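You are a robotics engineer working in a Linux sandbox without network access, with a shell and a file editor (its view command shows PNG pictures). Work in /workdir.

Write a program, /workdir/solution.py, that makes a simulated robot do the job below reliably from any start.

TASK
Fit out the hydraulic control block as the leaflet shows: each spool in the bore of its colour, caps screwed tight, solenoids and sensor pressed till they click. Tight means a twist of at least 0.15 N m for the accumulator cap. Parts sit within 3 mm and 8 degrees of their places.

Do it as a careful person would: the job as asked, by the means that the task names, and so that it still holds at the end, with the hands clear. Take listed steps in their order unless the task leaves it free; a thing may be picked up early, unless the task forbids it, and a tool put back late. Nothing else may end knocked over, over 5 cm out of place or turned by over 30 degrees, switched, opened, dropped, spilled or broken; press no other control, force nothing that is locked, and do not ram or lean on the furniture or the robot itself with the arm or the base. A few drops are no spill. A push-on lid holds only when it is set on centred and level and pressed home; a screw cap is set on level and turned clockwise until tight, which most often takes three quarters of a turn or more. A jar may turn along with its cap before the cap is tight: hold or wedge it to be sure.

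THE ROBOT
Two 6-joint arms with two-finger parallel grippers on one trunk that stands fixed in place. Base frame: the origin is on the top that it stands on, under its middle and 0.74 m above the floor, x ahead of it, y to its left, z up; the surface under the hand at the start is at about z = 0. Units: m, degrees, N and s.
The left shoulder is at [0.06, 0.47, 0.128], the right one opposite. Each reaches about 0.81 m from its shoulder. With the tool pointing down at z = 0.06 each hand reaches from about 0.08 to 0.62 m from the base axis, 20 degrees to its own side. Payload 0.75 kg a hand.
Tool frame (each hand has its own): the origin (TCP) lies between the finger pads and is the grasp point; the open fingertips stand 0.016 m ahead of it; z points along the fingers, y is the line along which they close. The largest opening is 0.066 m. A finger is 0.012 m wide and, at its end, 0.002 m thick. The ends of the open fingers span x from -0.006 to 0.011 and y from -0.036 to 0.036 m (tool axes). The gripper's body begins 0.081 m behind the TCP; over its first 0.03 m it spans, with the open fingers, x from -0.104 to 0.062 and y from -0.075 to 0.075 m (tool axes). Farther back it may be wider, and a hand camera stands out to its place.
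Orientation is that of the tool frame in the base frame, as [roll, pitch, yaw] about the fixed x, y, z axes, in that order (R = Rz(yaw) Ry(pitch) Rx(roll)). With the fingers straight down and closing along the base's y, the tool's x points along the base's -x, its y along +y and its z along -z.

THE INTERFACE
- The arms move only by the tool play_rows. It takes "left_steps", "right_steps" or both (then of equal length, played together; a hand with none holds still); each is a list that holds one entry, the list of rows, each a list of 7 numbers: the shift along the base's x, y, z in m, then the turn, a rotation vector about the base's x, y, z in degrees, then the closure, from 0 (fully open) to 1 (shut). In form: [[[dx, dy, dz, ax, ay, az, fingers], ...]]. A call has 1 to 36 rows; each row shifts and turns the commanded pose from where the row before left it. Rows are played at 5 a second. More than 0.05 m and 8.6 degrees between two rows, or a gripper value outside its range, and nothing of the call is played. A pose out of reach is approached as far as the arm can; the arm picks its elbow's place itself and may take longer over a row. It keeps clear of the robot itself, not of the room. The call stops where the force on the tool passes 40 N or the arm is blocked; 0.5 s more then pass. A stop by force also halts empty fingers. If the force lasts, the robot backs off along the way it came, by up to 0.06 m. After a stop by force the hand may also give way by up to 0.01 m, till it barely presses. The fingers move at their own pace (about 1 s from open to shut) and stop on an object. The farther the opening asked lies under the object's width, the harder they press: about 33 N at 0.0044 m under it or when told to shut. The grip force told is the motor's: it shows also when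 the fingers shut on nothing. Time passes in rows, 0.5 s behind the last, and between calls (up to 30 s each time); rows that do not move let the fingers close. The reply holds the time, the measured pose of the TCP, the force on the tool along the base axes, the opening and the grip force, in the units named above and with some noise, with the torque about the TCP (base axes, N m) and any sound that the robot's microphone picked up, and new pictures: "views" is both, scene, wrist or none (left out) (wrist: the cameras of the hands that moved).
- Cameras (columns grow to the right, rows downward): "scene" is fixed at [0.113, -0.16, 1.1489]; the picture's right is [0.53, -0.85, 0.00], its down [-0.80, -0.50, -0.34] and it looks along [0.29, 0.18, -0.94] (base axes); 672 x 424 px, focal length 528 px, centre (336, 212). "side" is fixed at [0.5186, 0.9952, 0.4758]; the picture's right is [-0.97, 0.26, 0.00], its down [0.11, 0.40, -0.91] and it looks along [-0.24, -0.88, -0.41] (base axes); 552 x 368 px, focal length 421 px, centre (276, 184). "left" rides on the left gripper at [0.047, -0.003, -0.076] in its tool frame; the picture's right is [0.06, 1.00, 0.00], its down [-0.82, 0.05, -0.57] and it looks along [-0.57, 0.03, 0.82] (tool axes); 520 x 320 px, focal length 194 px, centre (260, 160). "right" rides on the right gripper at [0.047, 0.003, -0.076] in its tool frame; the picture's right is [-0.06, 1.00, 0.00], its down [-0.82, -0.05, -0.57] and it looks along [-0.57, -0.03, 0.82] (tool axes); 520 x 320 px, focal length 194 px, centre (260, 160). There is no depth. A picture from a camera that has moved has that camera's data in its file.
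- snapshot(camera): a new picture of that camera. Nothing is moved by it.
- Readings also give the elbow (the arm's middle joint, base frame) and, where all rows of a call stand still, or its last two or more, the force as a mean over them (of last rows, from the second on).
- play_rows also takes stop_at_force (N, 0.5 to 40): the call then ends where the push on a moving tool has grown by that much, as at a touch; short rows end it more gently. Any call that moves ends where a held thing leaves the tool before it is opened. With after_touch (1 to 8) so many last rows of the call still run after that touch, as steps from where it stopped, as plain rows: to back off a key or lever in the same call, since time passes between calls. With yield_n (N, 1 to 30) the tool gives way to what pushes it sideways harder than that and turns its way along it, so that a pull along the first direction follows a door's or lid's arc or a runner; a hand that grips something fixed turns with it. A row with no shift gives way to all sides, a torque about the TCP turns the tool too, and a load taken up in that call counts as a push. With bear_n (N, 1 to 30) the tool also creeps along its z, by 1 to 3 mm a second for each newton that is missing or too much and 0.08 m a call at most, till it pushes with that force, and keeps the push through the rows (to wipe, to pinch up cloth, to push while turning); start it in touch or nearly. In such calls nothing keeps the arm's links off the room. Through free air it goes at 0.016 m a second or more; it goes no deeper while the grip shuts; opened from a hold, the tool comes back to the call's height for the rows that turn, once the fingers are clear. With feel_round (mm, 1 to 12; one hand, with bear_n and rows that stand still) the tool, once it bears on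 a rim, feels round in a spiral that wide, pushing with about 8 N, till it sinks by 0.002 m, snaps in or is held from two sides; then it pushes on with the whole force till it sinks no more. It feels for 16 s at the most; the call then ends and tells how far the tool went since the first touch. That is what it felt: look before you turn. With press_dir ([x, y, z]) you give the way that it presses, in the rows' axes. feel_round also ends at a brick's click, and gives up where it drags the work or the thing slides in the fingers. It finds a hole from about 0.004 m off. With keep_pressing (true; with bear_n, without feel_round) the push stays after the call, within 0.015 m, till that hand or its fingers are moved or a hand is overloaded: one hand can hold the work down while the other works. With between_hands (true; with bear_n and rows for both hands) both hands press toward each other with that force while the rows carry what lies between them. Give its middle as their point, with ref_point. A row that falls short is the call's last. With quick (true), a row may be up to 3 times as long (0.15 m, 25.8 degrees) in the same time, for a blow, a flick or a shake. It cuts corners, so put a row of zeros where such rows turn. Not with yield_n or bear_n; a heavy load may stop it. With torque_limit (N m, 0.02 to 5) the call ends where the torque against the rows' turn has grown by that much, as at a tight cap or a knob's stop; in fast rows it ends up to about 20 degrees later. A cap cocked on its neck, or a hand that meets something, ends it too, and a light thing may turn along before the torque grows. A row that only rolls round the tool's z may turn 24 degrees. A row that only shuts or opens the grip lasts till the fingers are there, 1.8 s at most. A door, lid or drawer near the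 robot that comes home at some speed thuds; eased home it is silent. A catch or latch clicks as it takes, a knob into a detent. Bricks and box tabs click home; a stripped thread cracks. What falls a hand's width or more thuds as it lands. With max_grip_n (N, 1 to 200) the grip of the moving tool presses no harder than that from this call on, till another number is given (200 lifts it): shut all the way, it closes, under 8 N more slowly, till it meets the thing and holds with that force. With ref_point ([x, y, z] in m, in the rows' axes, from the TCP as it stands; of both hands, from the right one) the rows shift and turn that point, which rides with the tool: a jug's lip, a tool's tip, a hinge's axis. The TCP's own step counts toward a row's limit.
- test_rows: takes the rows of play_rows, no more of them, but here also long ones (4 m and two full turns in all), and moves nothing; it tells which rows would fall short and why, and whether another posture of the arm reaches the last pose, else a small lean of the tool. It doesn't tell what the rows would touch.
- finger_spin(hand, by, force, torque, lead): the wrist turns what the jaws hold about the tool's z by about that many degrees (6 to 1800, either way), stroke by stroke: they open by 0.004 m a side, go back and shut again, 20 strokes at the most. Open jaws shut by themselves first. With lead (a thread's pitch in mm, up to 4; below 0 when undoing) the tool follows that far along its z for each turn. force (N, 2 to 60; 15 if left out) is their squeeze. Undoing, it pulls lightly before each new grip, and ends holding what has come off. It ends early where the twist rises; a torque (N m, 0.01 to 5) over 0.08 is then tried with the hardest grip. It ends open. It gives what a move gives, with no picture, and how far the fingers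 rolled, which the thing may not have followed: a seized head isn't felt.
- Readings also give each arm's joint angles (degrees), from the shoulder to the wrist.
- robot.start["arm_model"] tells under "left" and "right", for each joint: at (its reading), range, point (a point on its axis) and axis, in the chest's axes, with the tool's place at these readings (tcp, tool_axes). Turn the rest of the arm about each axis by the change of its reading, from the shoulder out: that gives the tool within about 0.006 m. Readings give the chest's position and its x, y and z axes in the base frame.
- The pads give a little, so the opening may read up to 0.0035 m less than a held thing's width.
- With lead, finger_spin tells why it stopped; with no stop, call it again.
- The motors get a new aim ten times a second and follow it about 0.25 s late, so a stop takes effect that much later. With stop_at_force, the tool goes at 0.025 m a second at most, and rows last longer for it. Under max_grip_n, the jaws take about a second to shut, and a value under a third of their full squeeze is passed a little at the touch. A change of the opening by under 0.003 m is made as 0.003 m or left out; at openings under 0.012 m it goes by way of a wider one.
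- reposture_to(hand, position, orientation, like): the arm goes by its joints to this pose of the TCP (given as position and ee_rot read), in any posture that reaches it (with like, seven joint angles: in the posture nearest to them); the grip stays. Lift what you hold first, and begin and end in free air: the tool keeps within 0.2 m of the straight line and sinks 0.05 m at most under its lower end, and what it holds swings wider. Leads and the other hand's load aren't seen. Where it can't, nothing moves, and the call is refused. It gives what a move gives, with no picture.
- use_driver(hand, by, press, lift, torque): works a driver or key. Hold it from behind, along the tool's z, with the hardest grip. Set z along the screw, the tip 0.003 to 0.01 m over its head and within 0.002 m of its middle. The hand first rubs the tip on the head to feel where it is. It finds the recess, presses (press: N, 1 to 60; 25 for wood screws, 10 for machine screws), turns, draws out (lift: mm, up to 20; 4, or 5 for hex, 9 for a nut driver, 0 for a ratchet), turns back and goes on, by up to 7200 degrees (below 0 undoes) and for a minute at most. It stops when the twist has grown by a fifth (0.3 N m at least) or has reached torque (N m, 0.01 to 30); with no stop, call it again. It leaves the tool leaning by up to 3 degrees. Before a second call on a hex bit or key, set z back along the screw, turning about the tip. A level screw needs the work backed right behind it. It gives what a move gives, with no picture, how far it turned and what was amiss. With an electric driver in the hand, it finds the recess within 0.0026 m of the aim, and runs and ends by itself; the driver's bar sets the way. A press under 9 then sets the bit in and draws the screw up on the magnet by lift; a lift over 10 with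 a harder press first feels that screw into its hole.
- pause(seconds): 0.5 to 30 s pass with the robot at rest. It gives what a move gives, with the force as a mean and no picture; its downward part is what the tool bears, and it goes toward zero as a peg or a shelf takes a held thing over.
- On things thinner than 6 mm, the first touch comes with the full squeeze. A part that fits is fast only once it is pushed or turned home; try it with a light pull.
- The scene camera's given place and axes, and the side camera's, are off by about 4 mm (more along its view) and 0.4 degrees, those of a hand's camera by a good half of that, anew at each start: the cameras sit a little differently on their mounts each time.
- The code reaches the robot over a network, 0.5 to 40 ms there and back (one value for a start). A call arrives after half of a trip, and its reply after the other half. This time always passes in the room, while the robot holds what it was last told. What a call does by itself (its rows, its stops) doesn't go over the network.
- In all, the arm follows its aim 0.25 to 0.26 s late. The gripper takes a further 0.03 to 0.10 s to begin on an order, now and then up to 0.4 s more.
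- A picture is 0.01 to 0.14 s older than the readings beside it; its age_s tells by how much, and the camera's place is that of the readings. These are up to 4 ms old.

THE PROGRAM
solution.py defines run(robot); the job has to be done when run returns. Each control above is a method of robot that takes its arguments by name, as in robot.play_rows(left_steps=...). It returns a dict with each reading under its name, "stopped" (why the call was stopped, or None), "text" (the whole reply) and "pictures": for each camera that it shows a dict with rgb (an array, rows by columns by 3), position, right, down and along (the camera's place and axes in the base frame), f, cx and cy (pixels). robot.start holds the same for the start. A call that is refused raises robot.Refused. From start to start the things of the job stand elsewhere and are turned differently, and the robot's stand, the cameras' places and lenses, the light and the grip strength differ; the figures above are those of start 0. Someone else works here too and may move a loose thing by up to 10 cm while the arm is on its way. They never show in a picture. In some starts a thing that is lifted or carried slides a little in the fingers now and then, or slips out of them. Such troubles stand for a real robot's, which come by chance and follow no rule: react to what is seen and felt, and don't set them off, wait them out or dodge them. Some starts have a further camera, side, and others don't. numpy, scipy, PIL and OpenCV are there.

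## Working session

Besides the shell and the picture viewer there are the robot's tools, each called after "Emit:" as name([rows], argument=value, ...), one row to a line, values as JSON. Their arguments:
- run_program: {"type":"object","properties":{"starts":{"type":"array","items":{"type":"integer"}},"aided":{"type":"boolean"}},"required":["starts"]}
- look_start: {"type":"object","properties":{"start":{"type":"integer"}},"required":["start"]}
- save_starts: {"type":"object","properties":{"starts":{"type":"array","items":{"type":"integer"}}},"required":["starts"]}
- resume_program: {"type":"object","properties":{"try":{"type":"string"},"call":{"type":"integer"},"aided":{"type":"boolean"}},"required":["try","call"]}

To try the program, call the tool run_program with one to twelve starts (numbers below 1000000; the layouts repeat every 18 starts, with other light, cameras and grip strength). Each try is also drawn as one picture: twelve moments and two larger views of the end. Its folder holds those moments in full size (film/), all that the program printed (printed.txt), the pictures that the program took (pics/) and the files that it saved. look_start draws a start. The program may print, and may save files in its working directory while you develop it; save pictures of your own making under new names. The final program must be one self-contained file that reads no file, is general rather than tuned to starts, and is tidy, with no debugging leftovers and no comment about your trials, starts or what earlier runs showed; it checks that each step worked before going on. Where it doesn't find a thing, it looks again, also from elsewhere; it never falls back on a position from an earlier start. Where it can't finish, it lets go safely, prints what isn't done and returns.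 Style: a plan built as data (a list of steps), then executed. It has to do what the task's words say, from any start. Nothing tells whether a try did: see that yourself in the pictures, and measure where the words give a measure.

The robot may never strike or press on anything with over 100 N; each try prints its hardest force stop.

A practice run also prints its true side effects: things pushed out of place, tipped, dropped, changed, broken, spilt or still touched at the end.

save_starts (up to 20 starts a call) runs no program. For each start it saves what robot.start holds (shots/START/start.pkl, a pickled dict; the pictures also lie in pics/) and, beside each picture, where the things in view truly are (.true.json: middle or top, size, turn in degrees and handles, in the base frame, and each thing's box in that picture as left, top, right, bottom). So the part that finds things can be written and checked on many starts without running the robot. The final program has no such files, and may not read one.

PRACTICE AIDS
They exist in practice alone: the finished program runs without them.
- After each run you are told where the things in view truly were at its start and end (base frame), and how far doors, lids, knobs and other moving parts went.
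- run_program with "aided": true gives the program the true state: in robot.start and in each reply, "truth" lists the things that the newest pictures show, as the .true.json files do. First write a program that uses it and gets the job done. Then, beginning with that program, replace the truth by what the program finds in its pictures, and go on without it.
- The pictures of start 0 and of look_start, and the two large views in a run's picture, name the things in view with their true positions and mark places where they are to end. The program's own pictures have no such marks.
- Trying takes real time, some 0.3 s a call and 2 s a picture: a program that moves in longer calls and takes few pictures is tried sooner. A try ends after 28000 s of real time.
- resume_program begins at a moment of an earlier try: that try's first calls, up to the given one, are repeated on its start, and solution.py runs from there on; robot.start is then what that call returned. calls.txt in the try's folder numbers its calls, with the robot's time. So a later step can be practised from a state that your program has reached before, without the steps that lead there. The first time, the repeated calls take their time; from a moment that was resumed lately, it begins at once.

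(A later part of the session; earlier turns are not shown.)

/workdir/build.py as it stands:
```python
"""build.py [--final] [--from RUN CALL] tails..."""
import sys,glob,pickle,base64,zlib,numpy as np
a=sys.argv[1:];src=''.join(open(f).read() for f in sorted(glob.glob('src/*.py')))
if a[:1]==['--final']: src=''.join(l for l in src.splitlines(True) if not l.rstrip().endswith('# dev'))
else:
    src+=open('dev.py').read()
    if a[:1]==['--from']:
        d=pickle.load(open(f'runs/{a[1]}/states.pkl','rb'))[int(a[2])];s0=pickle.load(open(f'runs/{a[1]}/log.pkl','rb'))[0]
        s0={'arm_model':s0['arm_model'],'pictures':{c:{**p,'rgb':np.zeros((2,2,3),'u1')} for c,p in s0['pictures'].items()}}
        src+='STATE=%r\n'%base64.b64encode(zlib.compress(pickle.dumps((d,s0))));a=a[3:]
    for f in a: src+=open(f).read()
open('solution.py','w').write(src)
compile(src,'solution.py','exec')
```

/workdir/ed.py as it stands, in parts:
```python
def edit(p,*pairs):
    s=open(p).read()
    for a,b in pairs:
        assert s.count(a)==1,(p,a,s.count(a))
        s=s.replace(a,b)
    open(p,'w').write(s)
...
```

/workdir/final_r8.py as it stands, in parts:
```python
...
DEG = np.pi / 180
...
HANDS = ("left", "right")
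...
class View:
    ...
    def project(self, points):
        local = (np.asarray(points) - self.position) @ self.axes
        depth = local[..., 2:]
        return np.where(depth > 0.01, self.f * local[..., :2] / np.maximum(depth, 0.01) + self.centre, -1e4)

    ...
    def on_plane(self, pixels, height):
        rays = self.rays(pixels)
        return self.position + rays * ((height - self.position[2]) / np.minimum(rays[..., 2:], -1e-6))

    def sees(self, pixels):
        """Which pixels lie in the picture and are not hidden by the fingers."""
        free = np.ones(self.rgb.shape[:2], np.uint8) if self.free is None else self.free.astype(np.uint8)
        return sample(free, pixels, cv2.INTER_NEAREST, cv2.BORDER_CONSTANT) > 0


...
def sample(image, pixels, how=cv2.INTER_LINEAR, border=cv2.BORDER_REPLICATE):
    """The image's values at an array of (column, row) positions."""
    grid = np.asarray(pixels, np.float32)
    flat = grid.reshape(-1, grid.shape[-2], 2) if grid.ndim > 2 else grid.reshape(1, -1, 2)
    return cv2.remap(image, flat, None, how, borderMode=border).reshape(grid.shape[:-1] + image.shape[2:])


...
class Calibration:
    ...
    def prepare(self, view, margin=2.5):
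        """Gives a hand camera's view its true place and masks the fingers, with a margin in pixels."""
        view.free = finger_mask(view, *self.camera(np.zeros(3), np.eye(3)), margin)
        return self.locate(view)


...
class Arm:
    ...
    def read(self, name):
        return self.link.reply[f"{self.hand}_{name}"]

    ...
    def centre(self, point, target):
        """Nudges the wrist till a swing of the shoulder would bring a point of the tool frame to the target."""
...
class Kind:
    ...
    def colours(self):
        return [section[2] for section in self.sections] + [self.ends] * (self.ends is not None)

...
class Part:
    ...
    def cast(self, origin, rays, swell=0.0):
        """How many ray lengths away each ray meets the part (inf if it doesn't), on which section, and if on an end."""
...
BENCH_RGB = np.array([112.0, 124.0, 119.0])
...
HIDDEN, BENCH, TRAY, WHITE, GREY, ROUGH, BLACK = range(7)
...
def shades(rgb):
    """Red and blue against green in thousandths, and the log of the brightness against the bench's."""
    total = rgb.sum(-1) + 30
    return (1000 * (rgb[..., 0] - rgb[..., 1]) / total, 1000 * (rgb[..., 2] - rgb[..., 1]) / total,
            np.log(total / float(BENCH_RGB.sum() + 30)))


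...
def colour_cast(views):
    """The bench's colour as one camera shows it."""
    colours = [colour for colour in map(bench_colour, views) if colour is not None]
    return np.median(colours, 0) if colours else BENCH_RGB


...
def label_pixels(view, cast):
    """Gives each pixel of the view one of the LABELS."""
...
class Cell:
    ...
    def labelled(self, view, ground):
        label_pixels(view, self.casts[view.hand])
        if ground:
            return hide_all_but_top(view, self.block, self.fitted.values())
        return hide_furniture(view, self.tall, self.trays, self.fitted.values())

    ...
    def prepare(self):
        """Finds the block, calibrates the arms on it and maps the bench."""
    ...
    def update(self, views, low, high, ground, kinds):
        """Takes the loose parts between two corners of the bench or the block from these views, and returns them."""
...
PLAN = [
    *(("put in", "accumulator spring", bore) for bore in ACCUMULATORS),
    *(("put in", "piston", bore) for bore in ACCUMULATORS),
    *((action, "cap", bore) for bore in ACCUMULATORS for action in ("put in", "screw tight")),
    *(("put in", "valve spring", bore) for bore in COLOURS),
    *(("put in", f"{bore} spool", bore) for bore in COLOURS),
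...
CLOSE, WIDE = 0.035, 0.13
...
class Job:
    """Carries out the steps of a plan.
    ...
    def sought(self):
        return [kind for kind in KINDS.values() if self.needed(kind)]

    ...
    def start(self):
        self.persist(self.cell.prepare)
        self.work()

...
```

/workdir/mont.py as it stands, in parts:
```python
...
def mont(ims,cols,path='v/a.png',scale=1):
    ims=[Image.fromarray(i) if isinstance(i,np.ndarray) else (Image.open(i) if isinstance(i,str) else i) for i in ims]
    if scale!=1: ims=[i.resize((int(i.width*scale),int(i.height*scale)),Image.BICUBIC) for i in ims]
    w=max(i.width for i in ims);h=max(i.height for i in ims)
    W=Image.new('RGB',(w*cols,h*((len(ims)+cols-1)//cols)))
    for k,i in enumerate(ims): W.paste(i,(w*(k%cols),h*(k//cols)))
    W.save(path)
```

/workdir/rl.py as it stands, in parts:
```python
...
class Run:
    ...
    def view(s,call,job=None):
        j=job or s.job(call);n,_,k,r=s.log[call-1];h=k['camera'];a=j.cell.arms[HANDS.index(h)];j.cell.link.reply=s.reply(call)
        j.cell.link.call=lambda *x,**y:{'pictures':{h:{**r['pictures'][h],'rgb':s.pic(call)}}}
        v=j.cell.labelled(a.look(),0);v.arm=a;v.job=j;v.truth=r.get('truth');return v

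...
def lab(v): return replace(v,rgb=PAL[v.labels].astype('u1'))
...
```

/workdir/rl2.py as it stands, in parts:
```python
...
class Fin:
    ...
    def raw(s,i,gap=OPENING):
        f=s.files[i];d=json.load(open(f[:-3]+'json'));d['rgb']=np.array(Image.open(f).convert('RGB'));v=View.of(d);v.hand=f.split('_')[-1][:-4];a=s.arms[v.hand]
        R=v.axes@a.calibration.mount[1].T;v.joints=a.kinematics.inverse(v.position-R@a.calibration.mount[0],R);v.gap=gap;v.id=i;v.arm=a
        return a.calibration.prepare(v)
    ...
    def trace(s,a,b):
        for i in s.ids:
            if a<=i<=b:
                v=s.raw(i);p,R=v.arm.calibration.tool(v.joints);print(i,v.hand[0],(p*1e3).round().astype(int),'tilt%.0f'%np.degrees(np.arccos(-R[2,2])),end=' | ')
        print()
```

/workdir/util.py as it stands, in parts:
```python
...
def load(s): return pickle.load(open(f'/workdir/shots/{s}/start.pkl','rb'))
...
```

```bash
cd /workdir; python3 build.py; cat > /tmp/a.py <<'E'
exec(open('rl2.py').read())
f=Fin('034',110)
print(f.ids[:70])
f.prepare(150);c=f.c
print(c.block,[(p.kind.name,(p.centre*1e3).round(),p.axis.round(2),round(s,2)) for p,s in c.loose.items() if 'accum' in p.kind.name])
print(c.casts)
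f.trace(140,520)
last=None;o=[]
for x in f.calls:
    if x[3]!=last: o.append([x[3],x[0],x[1],0]);last=x[3]
    o[-1][3]+=1
print(' '.join('%s@%s(%ss)x%d'%(a[:4],b,t.split('.')[0],n) for a,b,t,n in o if a=='test_rows' or a.startswith('rep')))
E
time python3 /tmp/a.py; cp final_r8.py solution.py
```

```text
[10, 12, 15, 17, 20, 22, 25, 27, 30, 32, 35, 37, 41, 44, 46, 49, 51, 54, 56, 59, 61, 64, 66, 69, 72, 74, 76, 79, 81, 83, 86, 88, 90, 93, 95, 97, 100, 102, 104, 106, 109, 112, 115, 117, 119, 121, 124, 126, 128, 130, 133, 135, 137, 140, 142, 144, 146, 149, 157, 159, 163, 169, 182, 208, 210, 212, 214, 216, 218, 221]
[ 0.33 -0.05 -0.  ] [ 1.43  1.28  2.17  1.82  3.36  1.37  3.35  0.97  2.03  1.68  1.05  1.79  1.18  1.14  2.    1.11  0.89  2.25 16.27  2.03  1.3   2.38  0.6   5.46]
   found blue spool [228. -95.  17.] z1.00 s0.88; green spool [475.  49.  17.] z1.00 s0.88; accumulator spring [461. 169.  11.] z1.00 s0.86; red spool [429. -20.  17.] z1.00 s0.87; gold spool [215.  86.  18.] z1.00 s0.79; accumulator spring [119.  78.  11.] z1.00 s0.84; sensor [ 469. -163.    8.] z-0.03 s0.73; piston [345.  98.   9.] z1.00 s0.72; valve spring [434. 276.  10.] z1.00 s0.86; valve spring [209. -38.  10.] z1.00 s0.77; valve spring [474. 112.   9.] z1.00 s0.82; gold spool [ 165. -190.    8.] z0.00 s0.57; piston [144. -15.   8.] z1.00 s0.39; valve spring [ 77. 234.   9.] z1.00 s0.67; strainer [ 412. -207.   18.] z1.00 s0.32; piston [ 34. -65.  11.] z0.00 s0.37; piston [541. 362.  12.] z-0.02 s0.36; piston [ -87. -221.   12.] z-0.00 s0.30; piston [178.  10.  11.] z0.01 s0.36; strainer [ 382. -198.   11.] z-0.01 s0.34; strainer [  83. -222.   18.] z-1.00 s0.25; strainer [538. 289.  10.] z0.00 s0.25; valve spring [538. 324.   7.] z-0.00 s0.36; piston [  52. -207.   12.] z-0.00 s0.32; piston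 [ -18. -202.   12.] z-0.00 s0.28; cap [ 236. -120.   10.] z1.00 s0.50; cap [ 404. -183.   14.] z0.91 s0.58; cap [145.   7.   9.] z1.00 s0.46
[ 0.33 -0.05 -0.  ] [('accumulator spring', array([461., 169.,  11.]), array([0.01, 0.  , 1.  ]), np.float64(0.86)), ('accumulator spring', array([119.,  78.,  11.]), array([-0., -0.,  1.]), np.float64(0.84))]
{'left': array([131., 141., 132.]), 'right': array([112., 124., 119.])}
140 l [341 573 189] tilt3 | 142 l [238 535 190] tilt12 | 144 l [181 616 192] tilt12 | 146 l [436 607 191] tilt5 | 149 l [511 634 192] tilt20 | 157 l [462 174  89] tilt20 | 159 l [457 167  87] tilt20 | 163 l [466 165  60] tilt10 | 169 l [305  23 124] tilt10 | 182 l [308  24 124] tilt10 | 208 r [155  25  96] tilt45 | 210 r [176  48  98] tilt45 | 212 r [200  34 118] tilt45 | 214 r [155  60 147] tilt20 | 216 r [224  73  92] tilt0 | 218 r [168   0 115] tilt45 | 221 r [179 -22 132] tilt45 | 225 l [360 470 191] tilt3 | 227 l [251 471 190] tilt12 | 229 l [225 374 190] tilt12 | 232 l [321 320 190] tilt3 | 234 l [408 269 190] tilt5 | 236 l [476 229 190] tilt20 | 238 l [220 214 190] tilt3 | 240 l [163 307 191] tilt12 | 242 l [273 130 191] tilt5 | 244 l [314  62 191] tilt20 | 247 l [461 471 190] tilt5 | 249 l [541 471 191] tilt20 | 251 l [320 620 190] tilt3 | 253 l [225 565 191] tilt12 | 255 l [155 635 190] tilt12 | 259 r [ 360 -469  191] tilt3 | 261 r [ 251 -470  191] tilt12 | 263 r [ 321 -321  192] tilt3 | 265 r [ 224 -375  191] tilt12 | 267 r [ 218 -214  191] tilt3 | 269 r [ 160 -308  190] tilt12 | 271 r [ 406 -270  192] tilt5 | 274 r [ 475 -231  191] tilt20 | 276 r [313 -62 192] tilt20 | 278 r [ 270 -131  191] tilt5 | 280 r [ 461 -470  192] tilt5 | 282 r [ 540 -470  191] tilt20 | 284 r [ 321 -621  191] tilt3 | 286 r [ 225 -565  191] tilt12 | 293 r [154  26  98] tilt45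 | 295 r [176  48  97] tilt45 | 297 r [202  34 115] tilt45 | 299 r [156  60 148] tilt20 | 301 r [224  73  94] tilt0 | 303 r [169   1 116] tilt45 | 306 r [179 -22 133] tilt45 | 309 l [248 503 190] tilt12 | 311 l [357 522 191] tilt3 | 313 l [454 539 190] tilt5 | 315 l [533 554 191] tilt20 | 317 l [509 304 187] tilt20 | 319 l [436 333 190] tilt5 | 321 l [343 367 191] tilt3 | 324 l [239 405 190] tilt12 | 326 l [189 327 192] tilt12 | 328 l [262 246 191] tilt3 | 330 l [329 172 191] tilt5 | 332 l [383 113 191] tilt20 | 334 l [205 593 191] tilt12 | 337 r [ 248 -503  191] tilt12 | 340 r [ 356 -524  190] tilt3 | 342 r [ 456 -541  191] tilt5 | 344 r [ 533 -554  191] tilt20 | 346 r [ 510 -305  193] tilt20 | 348 r [ 434 -333  190] tilt5 | 350 r [ 342 -367  192] tilt3 | 352 r [ 238 -404  190] tilt12 | 354 r [ 261 -247  190] tilt3 | 356 r [ 187 -327  192] tilt12 | 358 r [ 327 -171  192] tilt5 | 360 r [ 382 -114  192] tilt20 | 363 r [ 205 -593  192] tilt12 | 370 r [177  49  97] tilt45 | 372 r [156  24  95] tilt45 | 374 r [169  -2 115] tilt45 | 376 r [180 -24 132] tilt45 | 378 r [202  32 117] tilt45 | 380 r [224  73  91] tilt0 | 382 r [148  31 170] tilt20 | 385 l [359 470 192] tilt3 | 387 l [251 470 192] tilt12 | 390 l [226 375 189] tilt12 | 392 l [320 319 190] tilt3 | 394 l [409 270 190] tilt5 | 396 l [476 230 191] tilt20 | 398 l [221 213 190] tilt3 | 400 l [162 307 191] tilt12 | 402 l [272 130 191] tilt5 | 404 l [315  62 191] tilt20 | 406 l [461 470 189] tilt5 | 408 l [541 471 191] tilt20 | 410 l [320 621 189] tilt3 | 412 l [224 566 190] tilt12 | 415 l [154 635 190] tilt12 | 418 r [ 361 -470  191] tilt3 | 420 r [ 250 -470  190] tilt12 | 422 r [ 320 -320  190] tilt3 | 424 r [ 223 -374  191] tilt12 | 426 r [ 218 -215  191] tilt3 | 428 r [ 160 -307  190] tilt12 | 430 r [ 407 -269  190] tilt5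 | 432 r [ 475 -231  192] tilt20 | 434 r [313 -64 189] tilt20 | 436 r [ 271 -130  191] tilt5 | 439 r [ 460 -470  191] tilt5 | 441 r [ 540 -471  192] tilt20 | 443 r [ 321 -621  189] tilt3 | 445 r [ 226 -567  191] tilt12 | 452 r [155  25  97] tilt45 | 454 r [176  49  98] tilt45 | 456 r [201  34 116] tilt45 | 458 r [154  59 146] tilt20 | 460 r [223  75  96] tilt0 | 462 r [169   0 116] tilt45 | 464 r [180 -23 133] tilt45 | 467 l [248 503 191] tilt12 | 469 l [355 522 190] tilt3 | 471 l [455 539 191] tilt5 | 473 l [534 554 190] tilt20 | 475 l [510 305 189] tilt20 | 478 l [437 333 189] tilt5 | 480 l [343 367 190] tilt3 | 482 l [240 405 190] tilt12 | 484 l [188 328 191] tilt12 | 486 l [261 246 191] tilt3 | 488 l [329 171 192] tilt5 | 490 l [381 114 190] tilt20 | 492 l [205 593 190] tilt12 | 495 r [ 248 -503  191] tilt12 | 497 r [ 356 -524  190] tilt3 | 499 r [ 454 -539  190] tilt5 | 501 r [ 533 -554  191] tilt20 | 503 r [ 509 -308  191] tilt20 | 506 r [ 435 -334  191] tilt5 | 508 r [ 342 -367  191] tilt3 | 510 r [ 238 -404  191] tilt12 | 512 r [ 260 -247  190] tilt3 | 514 r [ 186 -328  191] tilt12 | 516 r [ 328 -172  192] tilt5 | 518 r [ 379 -114  192] tilt20 | 520 r [ 206 -593  190] tilt12 | 
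repo@1(0s)x1 repo@3(5s)x1 test@125(249s)x5 test@154(300s)x22 test@252(465s)x4 test@324(608s)x4 test@402(762s)x4 test@474(904s)x4 test@552(1051s)x4 test@624(1188s)x4 test@702(1339s)x4 test@774(1479s)x5 test@853(1633s)x4 test@925(1768s)x4 test@1003(1917s)x5 test@1076(2050s)x4 test@1154(2194s)x5 test@1227(2331s)x4 test@1305(2485s)x4 test@1323(2517s)x67 test@1458(2678s)x4 test@1536(2832s)x4 test@1608(2969s)x4
real	2m11.698s
user	2m12.914s
sys	0m1.499s
```

```bash
cd /workdir; python3 build.py; cat > /tmp/a.py <<'E'
exec(open('rl2.py').read())
f=Fin('034',110)
f.prepare(150);c=f.c
sp=[p for p in c.loose if 'accum' in p.kind.name and p.centre[0]<0.2][0]
ims=[]
V=[c.labelled(f.raw(i),0) for i in (208,210,212,214,216,218,221)]
for v in V: print(v.id,v.project(sp.centre),(v.joints/DEG).round())
mont([np.vstack([v.rgb,lab(v).rgb]) for v in V[:6]],3)
for VV,reach in ((V[:2],CLOSE),(V[2:],WIDE)):
    found=c.update([f.raw(v.id) for v in VV],sp.centre[:2]-reach,sp.centre[:2]+reach,0.0,c.sought())
E
time python3 /tmp/a.py; cp final_r8.py solution.py
```

```text
208 [262.35  70.48] [ 66.  18. 104.  57.  42. -94.]
210 [260.14  68.9 ] [  62.   35.   74.   48.   74. -105.]
212 [260.14  68.52] [  59.   34.   72.   47.   78. -105.]
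214 [259.55  69.98] [ 73.  35.  57.  21.  84. -81.]
216 [259.02 191.48] [  73.   50.   37.    1.   92. -110.]
218 [261.09  70.55] [ 63.  14. 106.  55.  46. -94.]
221 [260.35  70.72] [ 60.  10. 108.  54.  49. -94.]
   found 
   found 
real	0m2.801s
user	0m2.863s
sys	0m0.124s
```

View /workdir/v/a.png

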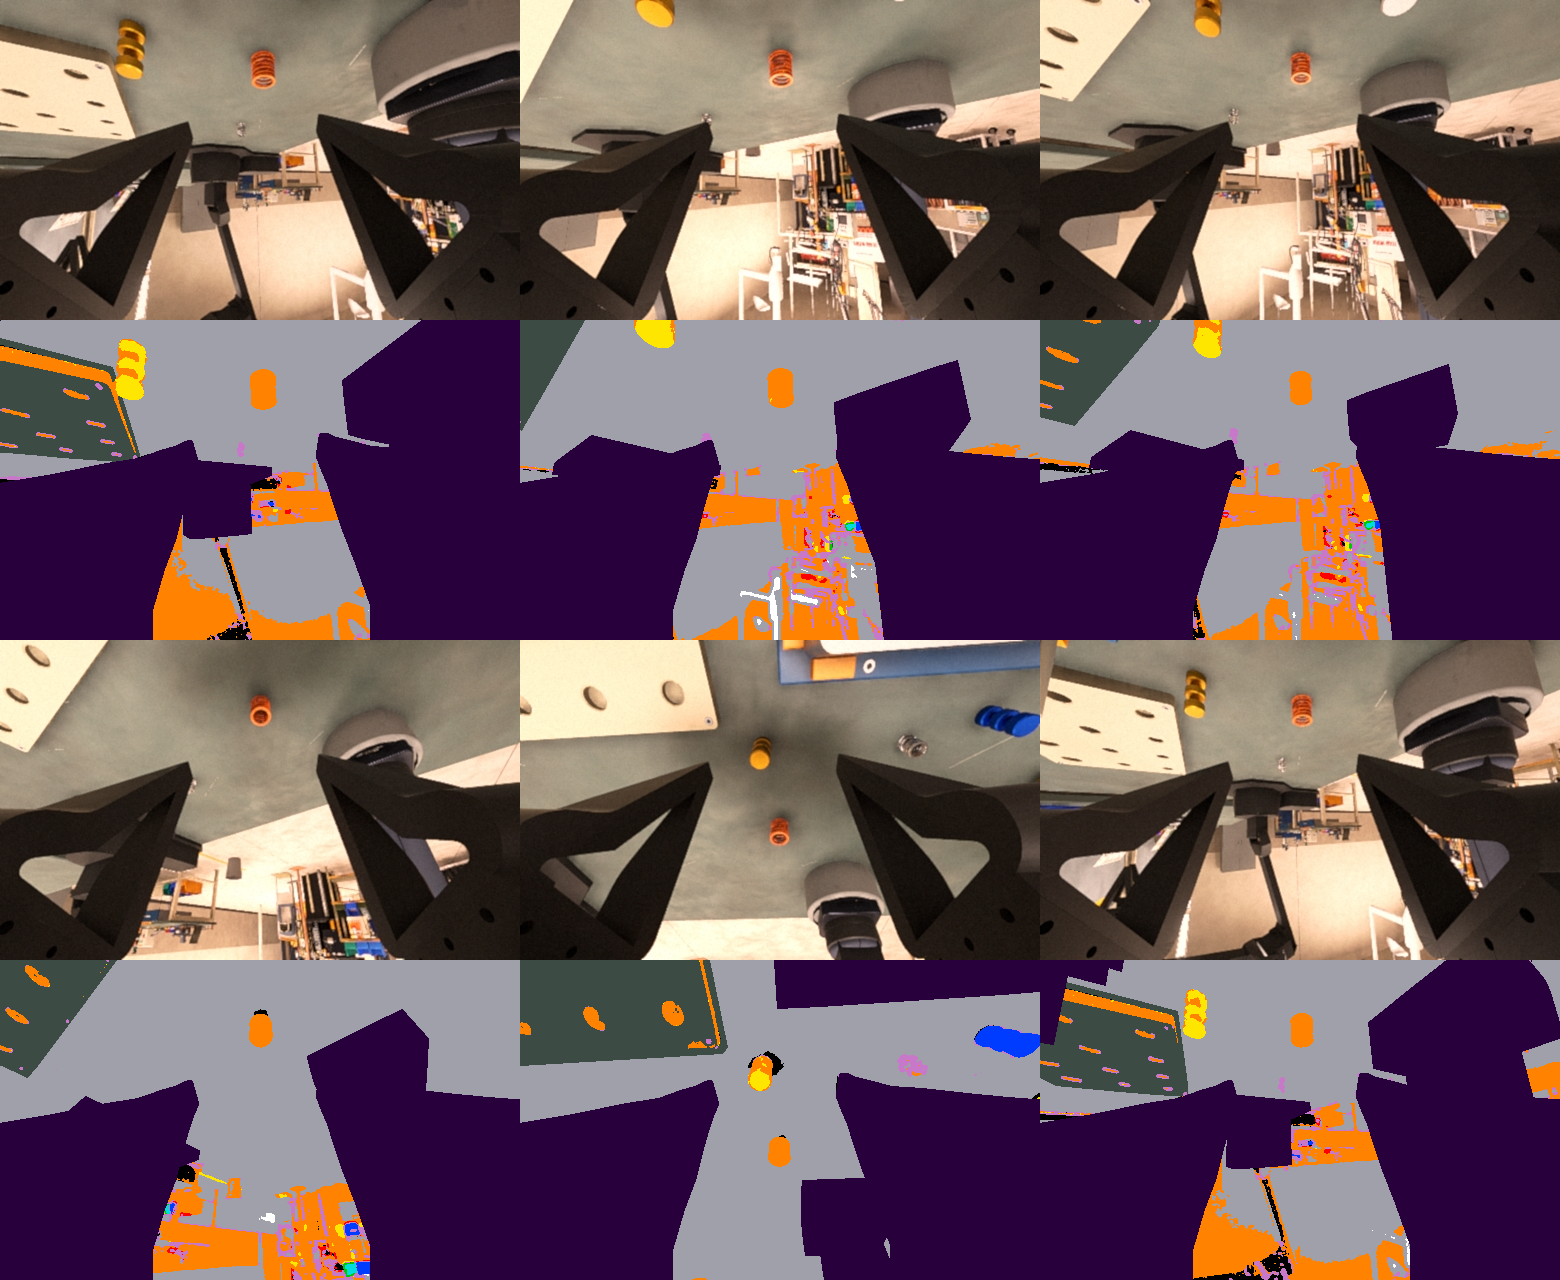

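```bash
cd /workdir; cat src/f_colour.py; python3 build.py; cat > /tmp/a.py <<'E'
exec(open('rl2.py').read())
f=Fin('034',110)
f.prepare(150);c=f.c
for i in f.ids[:130]:
    v=f.raw(i)
    try: k=colour_cast([v])
    except Exception as e: k=None
    c.labelled(v,0)
    print(i,v.hand[0],k,'bench %.2f grey %.2f'%((v.labels==BENCH).mean(),(v.labels==GREY).mean()),end=' | ' if f.ids.index(i)%3<2 else '\n')
E
time python3 /tmp/a.py; cp final_r8.py solution.py
```

```text
# ---------------------------------------------------------------- colours

BENCH_RGB = np.array([112.0, 124.0, 119.0])
LABELS = ("hidden", "bench", "tray", "white", "grey", "rough", "black",
          "red", "orange", "gold", "green", "teal", "blue")
HIDDEN, BENCH, TRAY, WHITE, GREY, ROUGH, BLACK = range(7)
# For each vivid colour: the range of its hue in degrees and the least strength of its tint.
HUES = {"red": (-14, 25, 80), "orange": (-50, -14, 100), "gold": (-105, -50, 100), "green": (-158, -115, 75),
        "teal": (-200, -158, 75), "blue": (80, 140, 75)}


def shades(rgb):
    """Red and blue against green in thousandths, and the log of the brightness against the bench's."""
    total = rgb.sum(-1) + 30
    return (1000 * (rgb[..., 0] - rgb[..., 1]) / total, 1000 * (rgb[..., 2] - rgb[..., 1]) / total,
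            np.log(total / float(BENCH_RGB.sum() + 30)))


def bench_colour(view):
    """The bench's colour in this picture, or None if little of it shows."""
    rows, columns = view.rgb.shape[:2]
    pixels = np.stack(np.meshgrid(np.arange(0, columns, 4), np.arange(0, rows, 4)), -1).reshape(-1, 2)
    x, y, _ = view.on_plane(pixels, 0).T
    rgb = sample(view.rgb, pixels)[view.sees(pixels) & (np.abs(x - 0.3) < 0.35) & (np.abs(y) < 0.62)].astype(float)
    red, blue, light = shades(rgb)
    rgb = rgb[(red < -12) & (red > -80) & (np.abs(blue + 15) < 40) & (light > -0.8)]
    return np.median(rgb, 0) if len(rgb) >= 100 else None


def colour_cast(views):
    """The bench's colour as one camera shows it."""
    colours = [colour for colour in map(bench_colour, views) if colour is not None]
    return np.median(colours, 0) if colours else BENCH_RGB


def roughness(rgb):
    """How much fine detail each pixel has around it, such as the turns of a spring."""
    grey = cv2.cvtColor(rgb, cv2.COLOR_RGB2GRAY)
    smooth = cv2.medianBlur(grey, 5)
    return cv2.GaussianBlur(cv2.absdiff(grey, smooth) / (smooth + np.float32(30)), (0, 0), 1.2)


def label_pixels(view, cast):
    """Gives each pixel of the view one of the LABELS."""
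    own = bench_colour(view)
    level = BENCH_RGB.sum() / (cast if own is None else own).sum()
    balance = np.float32(BENCH_RGB / cast * cast.sum() / BENCH_RGB.sum())
    rgb = cv2.GaussianBlur(view.rgb.astype(np.float32), (0, 0), 0.6)
    unclipped = np.clip((252 - rgb.max(-1, keepdims=True)) / 17, 0, 1)
    red, blue, light = shades(rgb * (1 + (balance - 1) * unclipped) * np.float32(level))
    free = np.ones(light.shape, bool) if view.free is None else view.free
    neutral = 0.6 * (red + 31) + 0.8 * (blue + 13)
    benchlike = (free & (np.hypot(red + 31, blue + 13) < 14)).astype(np.float32)
    around = cv2.blur(light * benchlike, (31, 31)) / (cv2.blur(benchlike, (31, 31)) + 0.01)
    labels = np.full(light.shape, BENCH, np.uint8)
    labels[(neutral > 16) | (np.abs(light - around) > 0.27) | (light > 0.55)] = GREY
    labels[(labels == GREY) & (light > 0.35)] = WHITE
    labels[(labels == GREY) & (light - around < -0.4)] = BLACK
    labels[(red > -14) & (blue < -17) & (light > -0.5)] = TRAY
    labels[roughness(view.rgb) > np.where(labels <= TRAY, 0.06, 0.04)] = ROUGH
    tint, hue = np.hypot(red + 12, blue + 12), np.degrees(np.arctan2(blue, red))
    for name, (low, high, least) in HUES.items():
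        labels[(tint > least) & ((hue - low) % 360 < high - low)] = LABELS.index(name)
    view.labels = labels * free
    return view
10 l [126. 138. 129.] bench 0.22 grey 0.03 | 12 l [118. 128. 120.] bench 0.16 grey 0.03 | 15 l [116. 125. 116.] bench 0.25 grey 0.00
17 l [112. 123. 114.] bench 0.17 grey 0.00 | 20 l [111. 120. 111.] bench 0.14 grey 0.00 | 22 l [111. 119. 111.] bench 0.26 grey 0.01
25 l [131. 141. 132.] bench 0.28 grey 0.02 | 27 l [166. 179. 167.] bench 0.23 grey 0.12 | 30 l [132. 142. 133.] bench 0.26 grey 0.10
32 l [139. 149. 138.] bench 0.23 grey 0.13 | 35 l [147. 159. 148.] bench 0.16 grey 0.13 | 37 l [155. 169. 157.] bench 0.19 grey 0.09
41 r [112. 124. 119.] bench 0.01 grey 0.23 | 44 r [112. 124. 119.] bench 0.02 grey 0.25 | 46 r [112. 124. 119.] bench 0.01 grey 0.23
49 r [112. 124. 119.] bench 0.01 grey 0.30 | 51 r [112. 124. 119.] bench 0.04 grey 0.26 | 54 r [112. 124. 119.] bench 0.16 grey 0.19
56 r [112. 124. 119.] bench 0.04 grey 0.29 | 59 r [112. 124. 119.] bench 0.09 grey 0.19 | 61 r [112. 124. 119.] bench 0.10 grey 0.14
64 r [112. 124. 119.] bench 0.07 grey 0.07 | 66 r [112. 124. 119.] bench 0.02 grey 0.18 | 69 r [112. 124. 119.] bench 0.03 grey 0.29
72 r [112. 124. 119.] bench 0.08 grey 0.42 | 74 r [112. 124. 119.] bench 0.14 grey 0.28 | 76 r [112. 124. 119.] bench 0.02 grey 0.39
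79 r [112. 124. 119.] bench 0.00 grey 0.13 | 81 r [112. 124. 119.] bench 0.02 grey 0.23 | 83 r [112. 124. 119.] bench 0.01 grey 0.28
86 r [112. 124. 119.] bench 0.14 grey 0.30 | 88 r [112. 124. 119.] bench 0.08 grey 0.42 | 90 r [112. 124. 119.] bench 0.12 grey 0.38
93 r [112. 124. 119.] bench 0.10 grey 0.39 | 95 r [112. 124. 119.] bench 0.04 grey 0.30 | 97 r [112. 124. 119.] bench 0.04 grey 0.29
100 r [112. 124. 119.] bench 0.12 grey 0.36 | 102 r [112. 124. 119.] bench 0.06 grey 0.38 | 104 r [112. 124. 119.] bench 0.00 grey 0.39
106 r [112. 124. 119.] bench 0.00 grey 0.15 | 109 r [112. 124. 119.] bench 0.05 grey 0.43 | 112 l [115. 123. 113.] bench 0.41 grey 0.05
115 l [157. 166. 154.] bench 0.41 grey 0.09 | 117 l [138. 148. 136.] bench 0.49 grey 0.00 | 119 l [129. 139. 129.] bench 0.49 grey 0.00
121 l [110. 119. 111.] bench 0.39 grey 0.00 | 124 l [111. 119. 110.] bench 0.13 grey 0.00 | 126 l [115. 123. 114.] bench 0.49 grey 0.00
128 l [134. 143. 133.] bench 0.47 grey 0.01 | 130 l [127. 136. 126.] bench 0.36 grey 0.01 | 133 l [144. 155. 144.] bench 0.30 grey 0.03
135 l [124. 133. 123.] bench 0.38 grey 0.03 | 137 l [115. 124. 114.] bench 0.22 grey 0.03 | 140 l [166. 177. 166.] bench 0.33 grey 0.15
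142 l [150. 159. 147.] bench 0.31 grey 0.14 | 144 l [142. 150. 139.] bench 0.33 grey 0.13 | 146 l [148. 159. 148.] bench 0.28 grey 0.14
149 l [149. 161. 149.] bench 0.25 grey 0.12 | 157 l [ 94. 101.  93.] bench 0.24 grey 0.01 | 159 l [ 99. 105.  95.] bench 0.33 grey 0.02
163 l [112. 120. 110.] bench 0.34 grey 0.01 | 169 l [116. 124. 116.] bench 0.27 grey 0.00 | 182 l [121. 130. 122.] bench 0.28 grey 0.00
208 r [112. 124. 119.] bench 0.06 grey 0.30 | 210 r [112. 124. 119.] bench 0.02 grey 0.42 | 212 r [112. 124. 119.] bench 0.05 grey 0.40
214 r [112. 124. 119.] bench 0.05 grey 0.44 | 216 r [112. 124. 119.] bench 0.11 grey 0.37 | 218 r [112. 124. 119.] bench 0.06 grey 0.29
221 r [112. 124. 119.] bench 0.05 grey 0.30 | 225 l [124. 133. 123.] bench 0.41 grey 0.10 | 227 l [151. 159. 147.] bench 0.41 grey 0.11
229 l [139. 149. 137.] bench 0.46 grey 0.02 | 232 l [121. 129. 120.] bench 0.47 grey 0.00 | 234 l [103. 112. 103.] bench 0.36 grey 0.00
236 l [111. 119. 110.] bench 0.24 grey 0.00 | 238 l [123. 132. 123.] bench 0.46 grey 0.00 | 240 l [147. 157. 145.] bench 0.50 grey 0.00
242 l [117. 126. 117.] bench 0.39 grey 0.01 | 244 l [127. 138. 129.] bench 0.26 grey 0.02 | 247 l [159. 170. 158.] bench 0.34 grey 0.07
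249 l [145. 155. 144.] bench 0.19 grey 0.07 | 251 l [164. 175. 163.] bench 0.31 grey 0.17 | 253 l [171. 180. 167.] bench 0.30 grey 0.15
255 l [129. 137. 127.] bench 0.33 grey 0.12 | 259 r [112. 124. 119.] bench 0.13 grey 0.29 | 261 r [112. 124. 119.] bench 0.08 grey 0.38
263 r [112. 124. 119.] bench 0.13 grey 0.31 | 265 r [112. 124. 119.] bench 0.07 grey 0.45 | 267 r [112. 124. 119.] bench 0.13 grey 0.29
269 r [112. 124. 119.] bench 0.09 grey 0.40 | 271 r [112. 124. 119.] bench 0.03 grey 0.22 | 274 r [112. 124. 119.] bench 0.00 grey 0.29
276 r [112. 124. 119.] bench 0.02 grey 0.25 | 278 r [112. 124. 119.] bench 0.04 grey 0.33 | 280 r [112. 124. 119.] bench 0.00 grey 0.36
282 r [112. 124. 119.] bench 0.00 grey 0.20 | 284 r [112. 124. 119.] bench 0.02 grey 0.45 | 286 r [112. 124. 119.] bench 0.11 grey 0.39
293 r [112. 124. 119.] bench 0.07 grey 0.29 | 295 r [112. 124. 119.] bench 0.02 grey 0.42 | 297 r [112. 124. 119.] bench 0.05 grey 0.39
299 r [112. 124. 119.] bench 0.05 grey 0.44 | 301 r [112. 124. 119.] bench 0.11 grey 0.37 | 303 r [112. 124. 119.] bench 0.07 grey 0.29
306 r [112. 124. 119.] bench 0.05 grey 0.30 | 309 l [148. 156. 144.] bench 0.38 grey 0.13 | 311 l [156. 167. 156.] bench 0.33 grey 0.13
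313 l [174. 187. 175.] bench 0.30 grey 0.12 | 315 l [159. 171. 159.] bench 0.20 grey 0.10 | 317 l [112. 121. 112.] bench 0.27 grey 0.00
319 l [116. 125. 116.] bench 0.39 grey 0.01 | 321 l [120. 128. 118.] bench 0.43 grey 0.02 | 324 l [164. 174. 161.] bench 0.42 grey 0.08
326 l [159. 169. 156.] bench 0.49 grey 0.01 | 328 l [130. 140. 130.] bench 0.49 grey 0.00 | 330 l [130. 141. 131.] bench 0.40 grey 0.00
332 l [114. 124. 115.] bench 0.18 grey 0.00 | 334 l [152. 161. 149.] bench 0.32 grey 0.14 | 337 r [112. 124. 119.] bench 0.10 grey 0.37
340 r [112. 124. 119.] bench 0.10 grey 0.29 | 342 r [112. 124. 119.] bench 0.00 grey 0.36 | 344 r [112. 124. 119.] bench 0.00 grey 0.18
346 r [112. 124. 119.] bench 0.00 grey 0.24 | 348 r [112. 124. 119.] bench 0.04 grey 0.31 | 350 r [112. 124. 119.] bench 0.13 grey 0.29
352 r [112. 124. 119.] bench 0.08 grey 0.44 | 354 r [112. 124. 119.] bench 0.11 grey 0.29 | 356 r [112. 124. 119.] bench 0.08 grey 0.41
358 r [112. 124. 119.] bench 0.02 grey 0.34 | 
real	0m7.899s
user	0m7.637s
sys	0m0.484s
```

```bash
cd /workdir; python3 - <<'E'
from ed import *
s=open('src/f_colour.py').read()
a=s.index('def bench_colour(view):');b=s.index('def roughness')
s=s[:a]+'''def bench_pixels(view):
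    """The colours that a picture shows where the bench is, which are mostly the bench's own."""
    rows, columns = view.rgb.shape[:2]
    pixels = np.stack(np.meshgrid(np.arange(0, columns, 4), np.arange(0, rows, 4)), -1).reshape(-1, 2)
    x, y, _ = view.on_plane(pixels, 0).T
    rgb = sample(view.rgb, pixels)[view.sees(pixels) & (np.abs(x - 0.3) < 0.35) & (np.abs(y) < 0.62)].astype(float)
    return rgb[shades(rgb)[2] > -0.8]


def balance_for(cast):
    """The factors that take a camera's cast out of its colours."""
    return np.float32(BENCH_RGB / cast * cast.sum() / BENCH_RGB.sum())


def bench_colour(view, cast):
    """The bench's colour in a picture with about this cast, or the cast itself if little of the bench shows."""
    rgb = bench_pixels(view)
    red, blue, _ = shades(rgb * balance_for(cast))
    rgb = rgb[(red < -12) & (red > -80) & (np.abs(blue + 15) < 40)]
    return np.median(rgb, 0) if len(rgb) >= 100 else cast


def colour_cast(views):
    """The bench's colour as one camera shows it. The first guess is the middle tint of all that isn't bright."""
    rgb = np.vstack([bench_pixels(view) for view in views])
    rgb = rgb[shades(rgb)[2] < 0.4]
    guess = np.median(rgb / rgb.sum(1, keepdims=True), 0) * np.median(rgb.sum(1))
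    return np.median([bench_colour(view, guess) for view in views], 0)


'''+s[b:]
open('src/f_colour.py','w').write(s)
edit('src/f_colour.py',('''    own = bench_colour(view)
    level = BENCH_RGB.sum() / (cast if own is None else own).sum()
    balance = np.float32(BENCH_RGB / cast * cast.sum() / BENCH_RGB.sum())
''','''    level, balance = BENCH_RGB.sum() / bench_colour(view, cast).sum(), balance_for(cast)
'''))
E
python3 build.py; cat > t_cast.py <<'E'
exec(open('rl2.py').read())
old={};exec(open('final_r8.py').read(),old)
def mk(d):
    f=Fin.__new__(Fin);f.dir=d;f.start=pickle.load(open('/workdir/shots/0/start.pkl','rb'))
    f.files={int(x.split('/')[-1].split('_')[0]):x for x in glob.glob(d+'/pics/*.png') if x.endswith(('left.png','right.png')) and '/000_' not in x};f.ids=sorted(f.files)
    class R: start=f.start;Refused=KeyError
    f.j=Job(R,PLAN);f.c=f.j.cell;f.arms={a.hand:a for a in f.c.arms};return f
if __name__=='__main__':
  for d in sorted(glob.glob('runs/02[5-7]*')+glob.glob('runs/03[014]*'))[int(sys.argv[1])::2]:
    f=mk(d)
    if len(f.ids)<58: continue
    V=[f.raw(i) for i in f.ids[:56]];o=d[5:]
    for h in HANDS:
        W=[v for v in V if v.hand==h];a=old['colour_cast'](W);b=colour_cast(W)
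        fa=np.mean([(old['label_pixels'](v,a).labels==BENCH).mean() for v in W[::4]]);fb=np.mean([(label_pixels(v,b).labels==BENCH).mean() for v in W[::4]])
        o+='  %s old %4.0f %4.0f %.2f new %4.0f %4.0f %.2f b %.2f %.2f'%(h[0],*shades(a),*shades(b),fa,fb)
    print(o,flush=True)
E
time (python3 t_cast.py 0 > /tmp/c0.txt & python3 t_cast.py 1 > /tmp/c1.txt; wait); cat /tmp/c0.txt /tmp/c1.txt | sort;  cp final_r8.py solution.py
```

```text
025_start18  l old  -32    5 0.13 new  -33    5 0.13 b 0.27 0.27  r old  -38    0 0.02 new  -38    0 0.02 b 0.24 0.24
025_start19  l old  -19  -12 0.10 new  -19  -14 0.10 b 0.28 0.28  r old  -22   -7 0.17 new  -22   -7 0.17 b 0.28 0.28
025_start20  l old  -33  -26 0.11 new  -33  -26 0.11 b 0.27 0.27  r old  -23  -30 0.20 new  -23  -30 0.20 b 0.27 0.27
025_start21  l old  -25  -15 0.04 new  -25  -15 0.04 b 0.28 0.28  r old  -31  -14 0.10 new  -31  -14 0.10 b 0.30 0.30
025_start22  l old  -18  -23 0.12 new  -16  -27 0.13 b 0.27 0.27  r old  -22  -20 0.04 new  -20  -20 0.04 b 0.27 0.27
025_start23  l old  -21  -12 0.09 new  -24  -14 0.10 b 0.30 0.30  r old  -29  -12 0.07 new  -29  -12 0.07 b 0.27 0.27
025_start24  l old  -36  -14 0.08 new  -36  -14 0.08 b 0.29 0.29  r old  -46  -15 0.06 new  -47  -15 0.06 b 0.30 0.30
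025_start25  l old  -29  -22 0.08 new  -26  -19 0.08 b 0.28 0.28  r old  -15  -23 0.04 new  -15  -23 0.04 b 0.28 0.28
025_start26  l old  -28   -4 0.19 new  -28   -4 0.19 b 0.28 0.28  r old  -22   -2 0.16 new  -22   -2 0.16 b 0.28 0.28
025_start30  l old  -32  -11 -0.01 new  -32  -11 -0.01 b 0.28 0.28  r old  -27    2 0.06 new  -27    0 0.06 b 0.30 0.30
025_start32  l old  -23  -16 0.13 new  -21  -16 0.13 b 0.30 0.30  r old  -20  -20 0.06 new  -20  -20 0.06 b 0.29 0.29
025_start35  l old  -29  -18 -0.00 new  -29  -18 -0.00 b 0.30 0.30  r old  -29  -12 0.09 new  -28   -9 0.09 b 0.25 0.25
026_start36  l old  -45    2 0.05 new  -41    0 0.00 b 0.26 0.27  r old  -42   -2 0.06 new  -42   -2 0.06 b 0.23 0.23
026_start37  l old  -28  -19 0.10 new  -28  -19 0.10 b 0.28 0.28  r old  -38  -15 0.04 new  -38  -15 0.04 b 0.28 0.28
026_start41  l old  -32  -32 0.07 new  -32  -32 0.07 b 0.26 0.26  r old  -27  -32 -0.03 new  -21  -29 -0.03 b 0.27 0.28
026_start43  l old  -28   -5 0.00 new  -28   -5 0.00 b 0.28 0.28  r old  -17  -17 0.05 new  -19  -17 0.08 b 0.28 0.28
026_start44  l old  -21  -18 0.12 new  -21  -18 0.12 b 0.27 0.27  r old  -17  -22 0.07 new  -12  -24 0.09 b 0.31 0.31
026_start45  l old  -27  -22 0.15 new  -27  -22 0.15 b 0.28 0.28  r old  -18  -18 0.03 new  -18  -20 0.04 b 0.25 0.25
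026_start46  l old  -27  -16 0.07 new  -27  -17 0.07 b 0.22 0.22  r old  -15  -22 0.06 new  -12  -26 0.08 b 0.25 0.26
026_start47  l old  -26    0 0.00 new  -26    0 0.00 b 0.29 0.29  r old  -32   -5 -0.02 new  -33   -5 -0.02 b 0.30 0.30
026_start49  l old  -27  -13 0.15 new  -27  -13 0.15 b 0.28 0.28  r old  -23  -18 0.14 new  -20  -18 0.15 b 0.29 0.29
026_start50  l old  -21  -19 0.10 new  -23  -21 0.11 b 0.27 0.27  r old  -16  -21 -0.01 new  -16  -23 -0.00 b 0.26 0.26
026_start51  l old  -27  -18 0.14 new  -27  -18 0.14 b 0.28 0.28  r old  -24  -24 0.10 new  -24  -24 0.10 b 0.27 0.27
026_start52  l old  -20  -18 0.16 new  -20  -18 0.16 b 0.28 0.28  r old  -29  -25 0.14 new  -29  -27 0.16 b 0.30 0.30
027_start54  l old  -26  -15 0.05 new  -27  -20 0.06 b 0.26 0.26  r old  -29  -14 -0.10 new  -29  -14 -0.10 b 0.24 0.24
027_start56  l old  -35  -17 0.05 new  -35  -17 0.05 b 0.25 0.25  r old  -32  -22 0.06 new  -32  -22 0.06 b 0.27 0.27
027_start57  l old  -31  -16 -0.01 new  -31  -16 -0.01 b 0.29 0.29  r old  -24  -10 0.08 new  -24  -10 0.08 b 0.29 0.29
027_start58  l old  -31    7 0.16 new  -31    7 0.16 b 0.28 0.28  r old  -19    0 0.08 new  -17    0 0.08 b 0.28 0.28
027_start59  l old  -37  -28 -0.16 new  -37  -28 -0.16 b 0.29 0.29  r old  -34  -19 0.07 new  -34  -19 0.07 b 0.27 0.27
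027_start60  l old  -16  -23 0.12 new  -12  -25 0.12 b 0.29 0.29  r old  -21  -25 0.13 new  -20  -25 0.14 b 0.30 0.30
027_start61  l old  -32   -7 0.06 new  -32   -7 0.06 b 0.28 0.28  r old  -26   -5 0.01 new  -26   -5 0.01 b 0.29 0.29
027_start63  l old  -19  -26 0.09 new  -14  -24 0.10 b 0.26 0.27  r old  -25  -18 0.04 new  -22  -17 0.04 b 0.29 0.29
027_start64  l old  -22  -30 -0.10 new  -17  -26 -0.06 b 0.23 0.23  r old  -20  -23 0.13 new  -20  -24 0.16 b 0.25 0.25
027_start66  l old  -23  -18 -0.01 new  -21  -16 -0.01 b 0.25 0.25  r old  -21  -16 -0.01 new  -21  -16 0.00 b 0.30 0.30
027_start70  l old  -16  -26 0.15 new   -9  -26 0.17 b 0.27 0.28  r old  -15  -23 0.02 new   -9  -26 0.06 b 0.27 0.29
027_start71  l old  -34  -16 0.26 new  -34  -16 0.26 b 0.28 0.28  r old  -39   -9 0.12 new  -39   -9 0.12 b 0.25 0.25
030_start73  l old  -33  -17 0.09 new  -33  -17 0.09 b 0.28 0.28  r old  -31  -18 0.02 new  -31  -18 0.02 b 0.28 0.28
030_start74  l old  -53    7 0.16 new  -56    7 0.06 b 0.27 0.27  r old  -23  -18 0.14 new  -23  -18 0.14 b 0.31 0.31
030_start75  l old  -52    0 0.22 new  -55    2 0.12 b 0.29 0.29  r old  -18  -18 -0.02 new  -18  -21 -0.00 b 0.28 0.29
030_start76  l old  -24  -24 0.10 new  -24  -24 0.10 b 0.26 0.26  r old  -21  -18 -0.01 new  -21  -18 -0.01 b 0.29 0.29
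030_start77  l old  -33   -5 0.11 new  -33   -5 0.11 b 0.28 0.28  r old  -36   -4 0.20 new  -36   -4 0.20 b 0.21 0.21
030_start78  l old  -31  -13 0.16 new  -31  -13 0.16 b 0.29 0.29  r old  -36  -19 0.19 new  -36  -19 0.19 b 0.31 0.31
030_start79  l old  -26  -23 0.10 new  -26  -23 0.10 b 0.30 0.30  r old  -41  -16 0.14 new  -41  -16 0.14 b 0.29 0.29
030_start80  l old  -31   -5 0.08 new  -31   -5 0.08 b 0.27 0.27  r old  -30  -10 0.03 new  -30  -10 0.03 b 0.31 0.31
030_start83  l old  -31  -31 0.02 new  -31  -31 0.02 b 0.28 0.28  r old  -26  -34 0.08 new  -26  -34 0.08 b 0.28 0.28
030_start84  l old  -30  -30 0.33 new  -30  -30 0.33 b 0.25 0.25  r old  -17  -27 0.01 new  -12  -27 0.04 b 0.30 0.30
030_start85  l old  -27  -25 0.15 new  -27  -25 0.15 b 0.24 0.24  r old  -29  -24 0.08 new  -29  -24 0.08 b 0.29 0.29
030_start89  l old  -31  -10 0.08 new  -31  -10 0.08 b 0.29 0.29  r old  -31   -5 -0.01 new  -31   -5 -0.01 b 0.28 0.28
031_start100  l old  -26  -17 -0.01 new  -22  -17 -0.01 b 0.24 0.24  r old  -31  -10 0.08 new  -31  -10 0.08 b 0.25 0.25
031_start101  l old  -35  -15 0.03 new  -35  -15 0.03 b 0.27 0.27  r old  -30  -16 0.12 new  -30  -16 0.11 b 0.29 0.29
031_start90  l old  -18  -21 0.01 new  -13  -18 0.01 b 0.27 0.27  r old  -17  -12 0.06 new  -17  -15 0.07 b 0.22 0.22
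031_start91  l old  -20  -17 0.05 new  -17  -17 0.07 b 0.28 0.28  r old  -25  -20 0.04 new  -20  -18 0.04 b 0.27 0.28
031_start92  l old  -26  -16 0.12 new  -25  -14 0.12 b 0.26 0.26  r old  -19  -25 -0.06 new  -11  -22 -0.07 b 0.30 0.31
031_start94  l old  -33  -26 0.09 new  -31  -26 0.09 b 0.24 0.25  r old  -21  -29 0.09 new  -21  -26 0.09 b 0.29 0.29
031_start95  l old  -26  -30 0.19 new  -26  -30 0.19 b 0.30 0.30  r old  -31  -21 0.09 new  -31  -21 0.09 b 0.23 0.23
031_start96  l old  -39  -20 0.17 new  -39  -18 0.17 b 0.29 0.29  r old  -38  -10 0.09 new  -35   -7 0.09 b 0.29 0.29
031_start97  l old  -24  -18 0.15 new  -24  -18 0.15 b 0.27 0.27  r old  -24   -9 0.18 new  -26   -9 0.19 b 0.29 0.28
031_start98  l old  -29  -12 0.06 new  -29  -12 0.06 b 0.28 0.28  r old  -36   -7 0.08 new  -36   -7 0.08 b 0.31 0.31
031_start99  l old  -32  -27 0.13 new  -32  -27 0.13 b 0.28 0.28  r old  -23  -10 0.00 new  -21  -10 -0.00 b 0.31 0.31
034_start102  l old  -34  -13 -0.00 new  -34  -13 -0.00 b 0.26 0.26  r old  -25  -12 0.04 new  -25  -12 0.04 b 0.27 0.27
034_start103  l old  -21  -28 0.01 new  -18  -28 0.01 b 0.24 0.24  r old  -30  -18 0.12 new  -30  -21 0.13 b 0.28 0.28
034_start104  l old  -16  -34 0.15 new   -9  -33 0.15 b 0.28 0.29  r old  -16  -29 0.13 new   -9  -29 0.14 b 0.32 0.33
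034_start105  l old  -14  -17 0.08 new   -7  -16 0.12 b 0.27 0.27  r old  -13  -18 0.03 new   -2  -21 0.11 b 0.31 0.32
034_start106  l old  -20   -7 0.05 new  -20   -7 0.05 b 0.28 0.28  r old  -25   -9 0.12 new  -25   -7 0.12 b 0.29 0.29
034_start107  l old  -29   -7 0.09 new  -29   -7 0.09 b 0.29 0.29  r old  -22  -18 0.16 new  -22  -20 0.15 b 0.27 0.27
034_start108  l old  -13  -37 -0.02 new    2  -42 0.10 b 0.19 0.26  r old  -18  -29 -0.01 new   -7  -32 0.05 b 0.22 0.24
034_start109  l old  -20  -38 0.04 new  -22  -37 0.04 b 0.28 0.28  r old  -16  -40 0.11 new  -14  -41 0.12 b 0.27 0.27
034_start110  l old  -21  -21 0.11 new  -21  -21 0.11 b 0.26 0.26  r old  -31  -13 0.00 new   24  -44 0.16 b 0.00 0.30
034_start111  l old  -20  -15 0.05 new  -20  -17 0.06 b 0.28 0.28  r old  -16  -26 0.11 new   -9  -26 0.19 b 0.30 0.31
034_start112  l old  -26  -12 0.09 new  -26  -12 0.09 b 0.24 0.24  r old  -32   -8 -0.02 new  -30   -8 -0.02 b 0.27 0.27
034_start113  l old  -21  -15 -0.15 new  -21  -18 -0.13 b 0.28 0.28  r old  -18  -18 0.17 new  -17  -17 0.19 b 0.25 0.25
real	1m21.392s
user	2m33.339s
sys	0m2.248s
```

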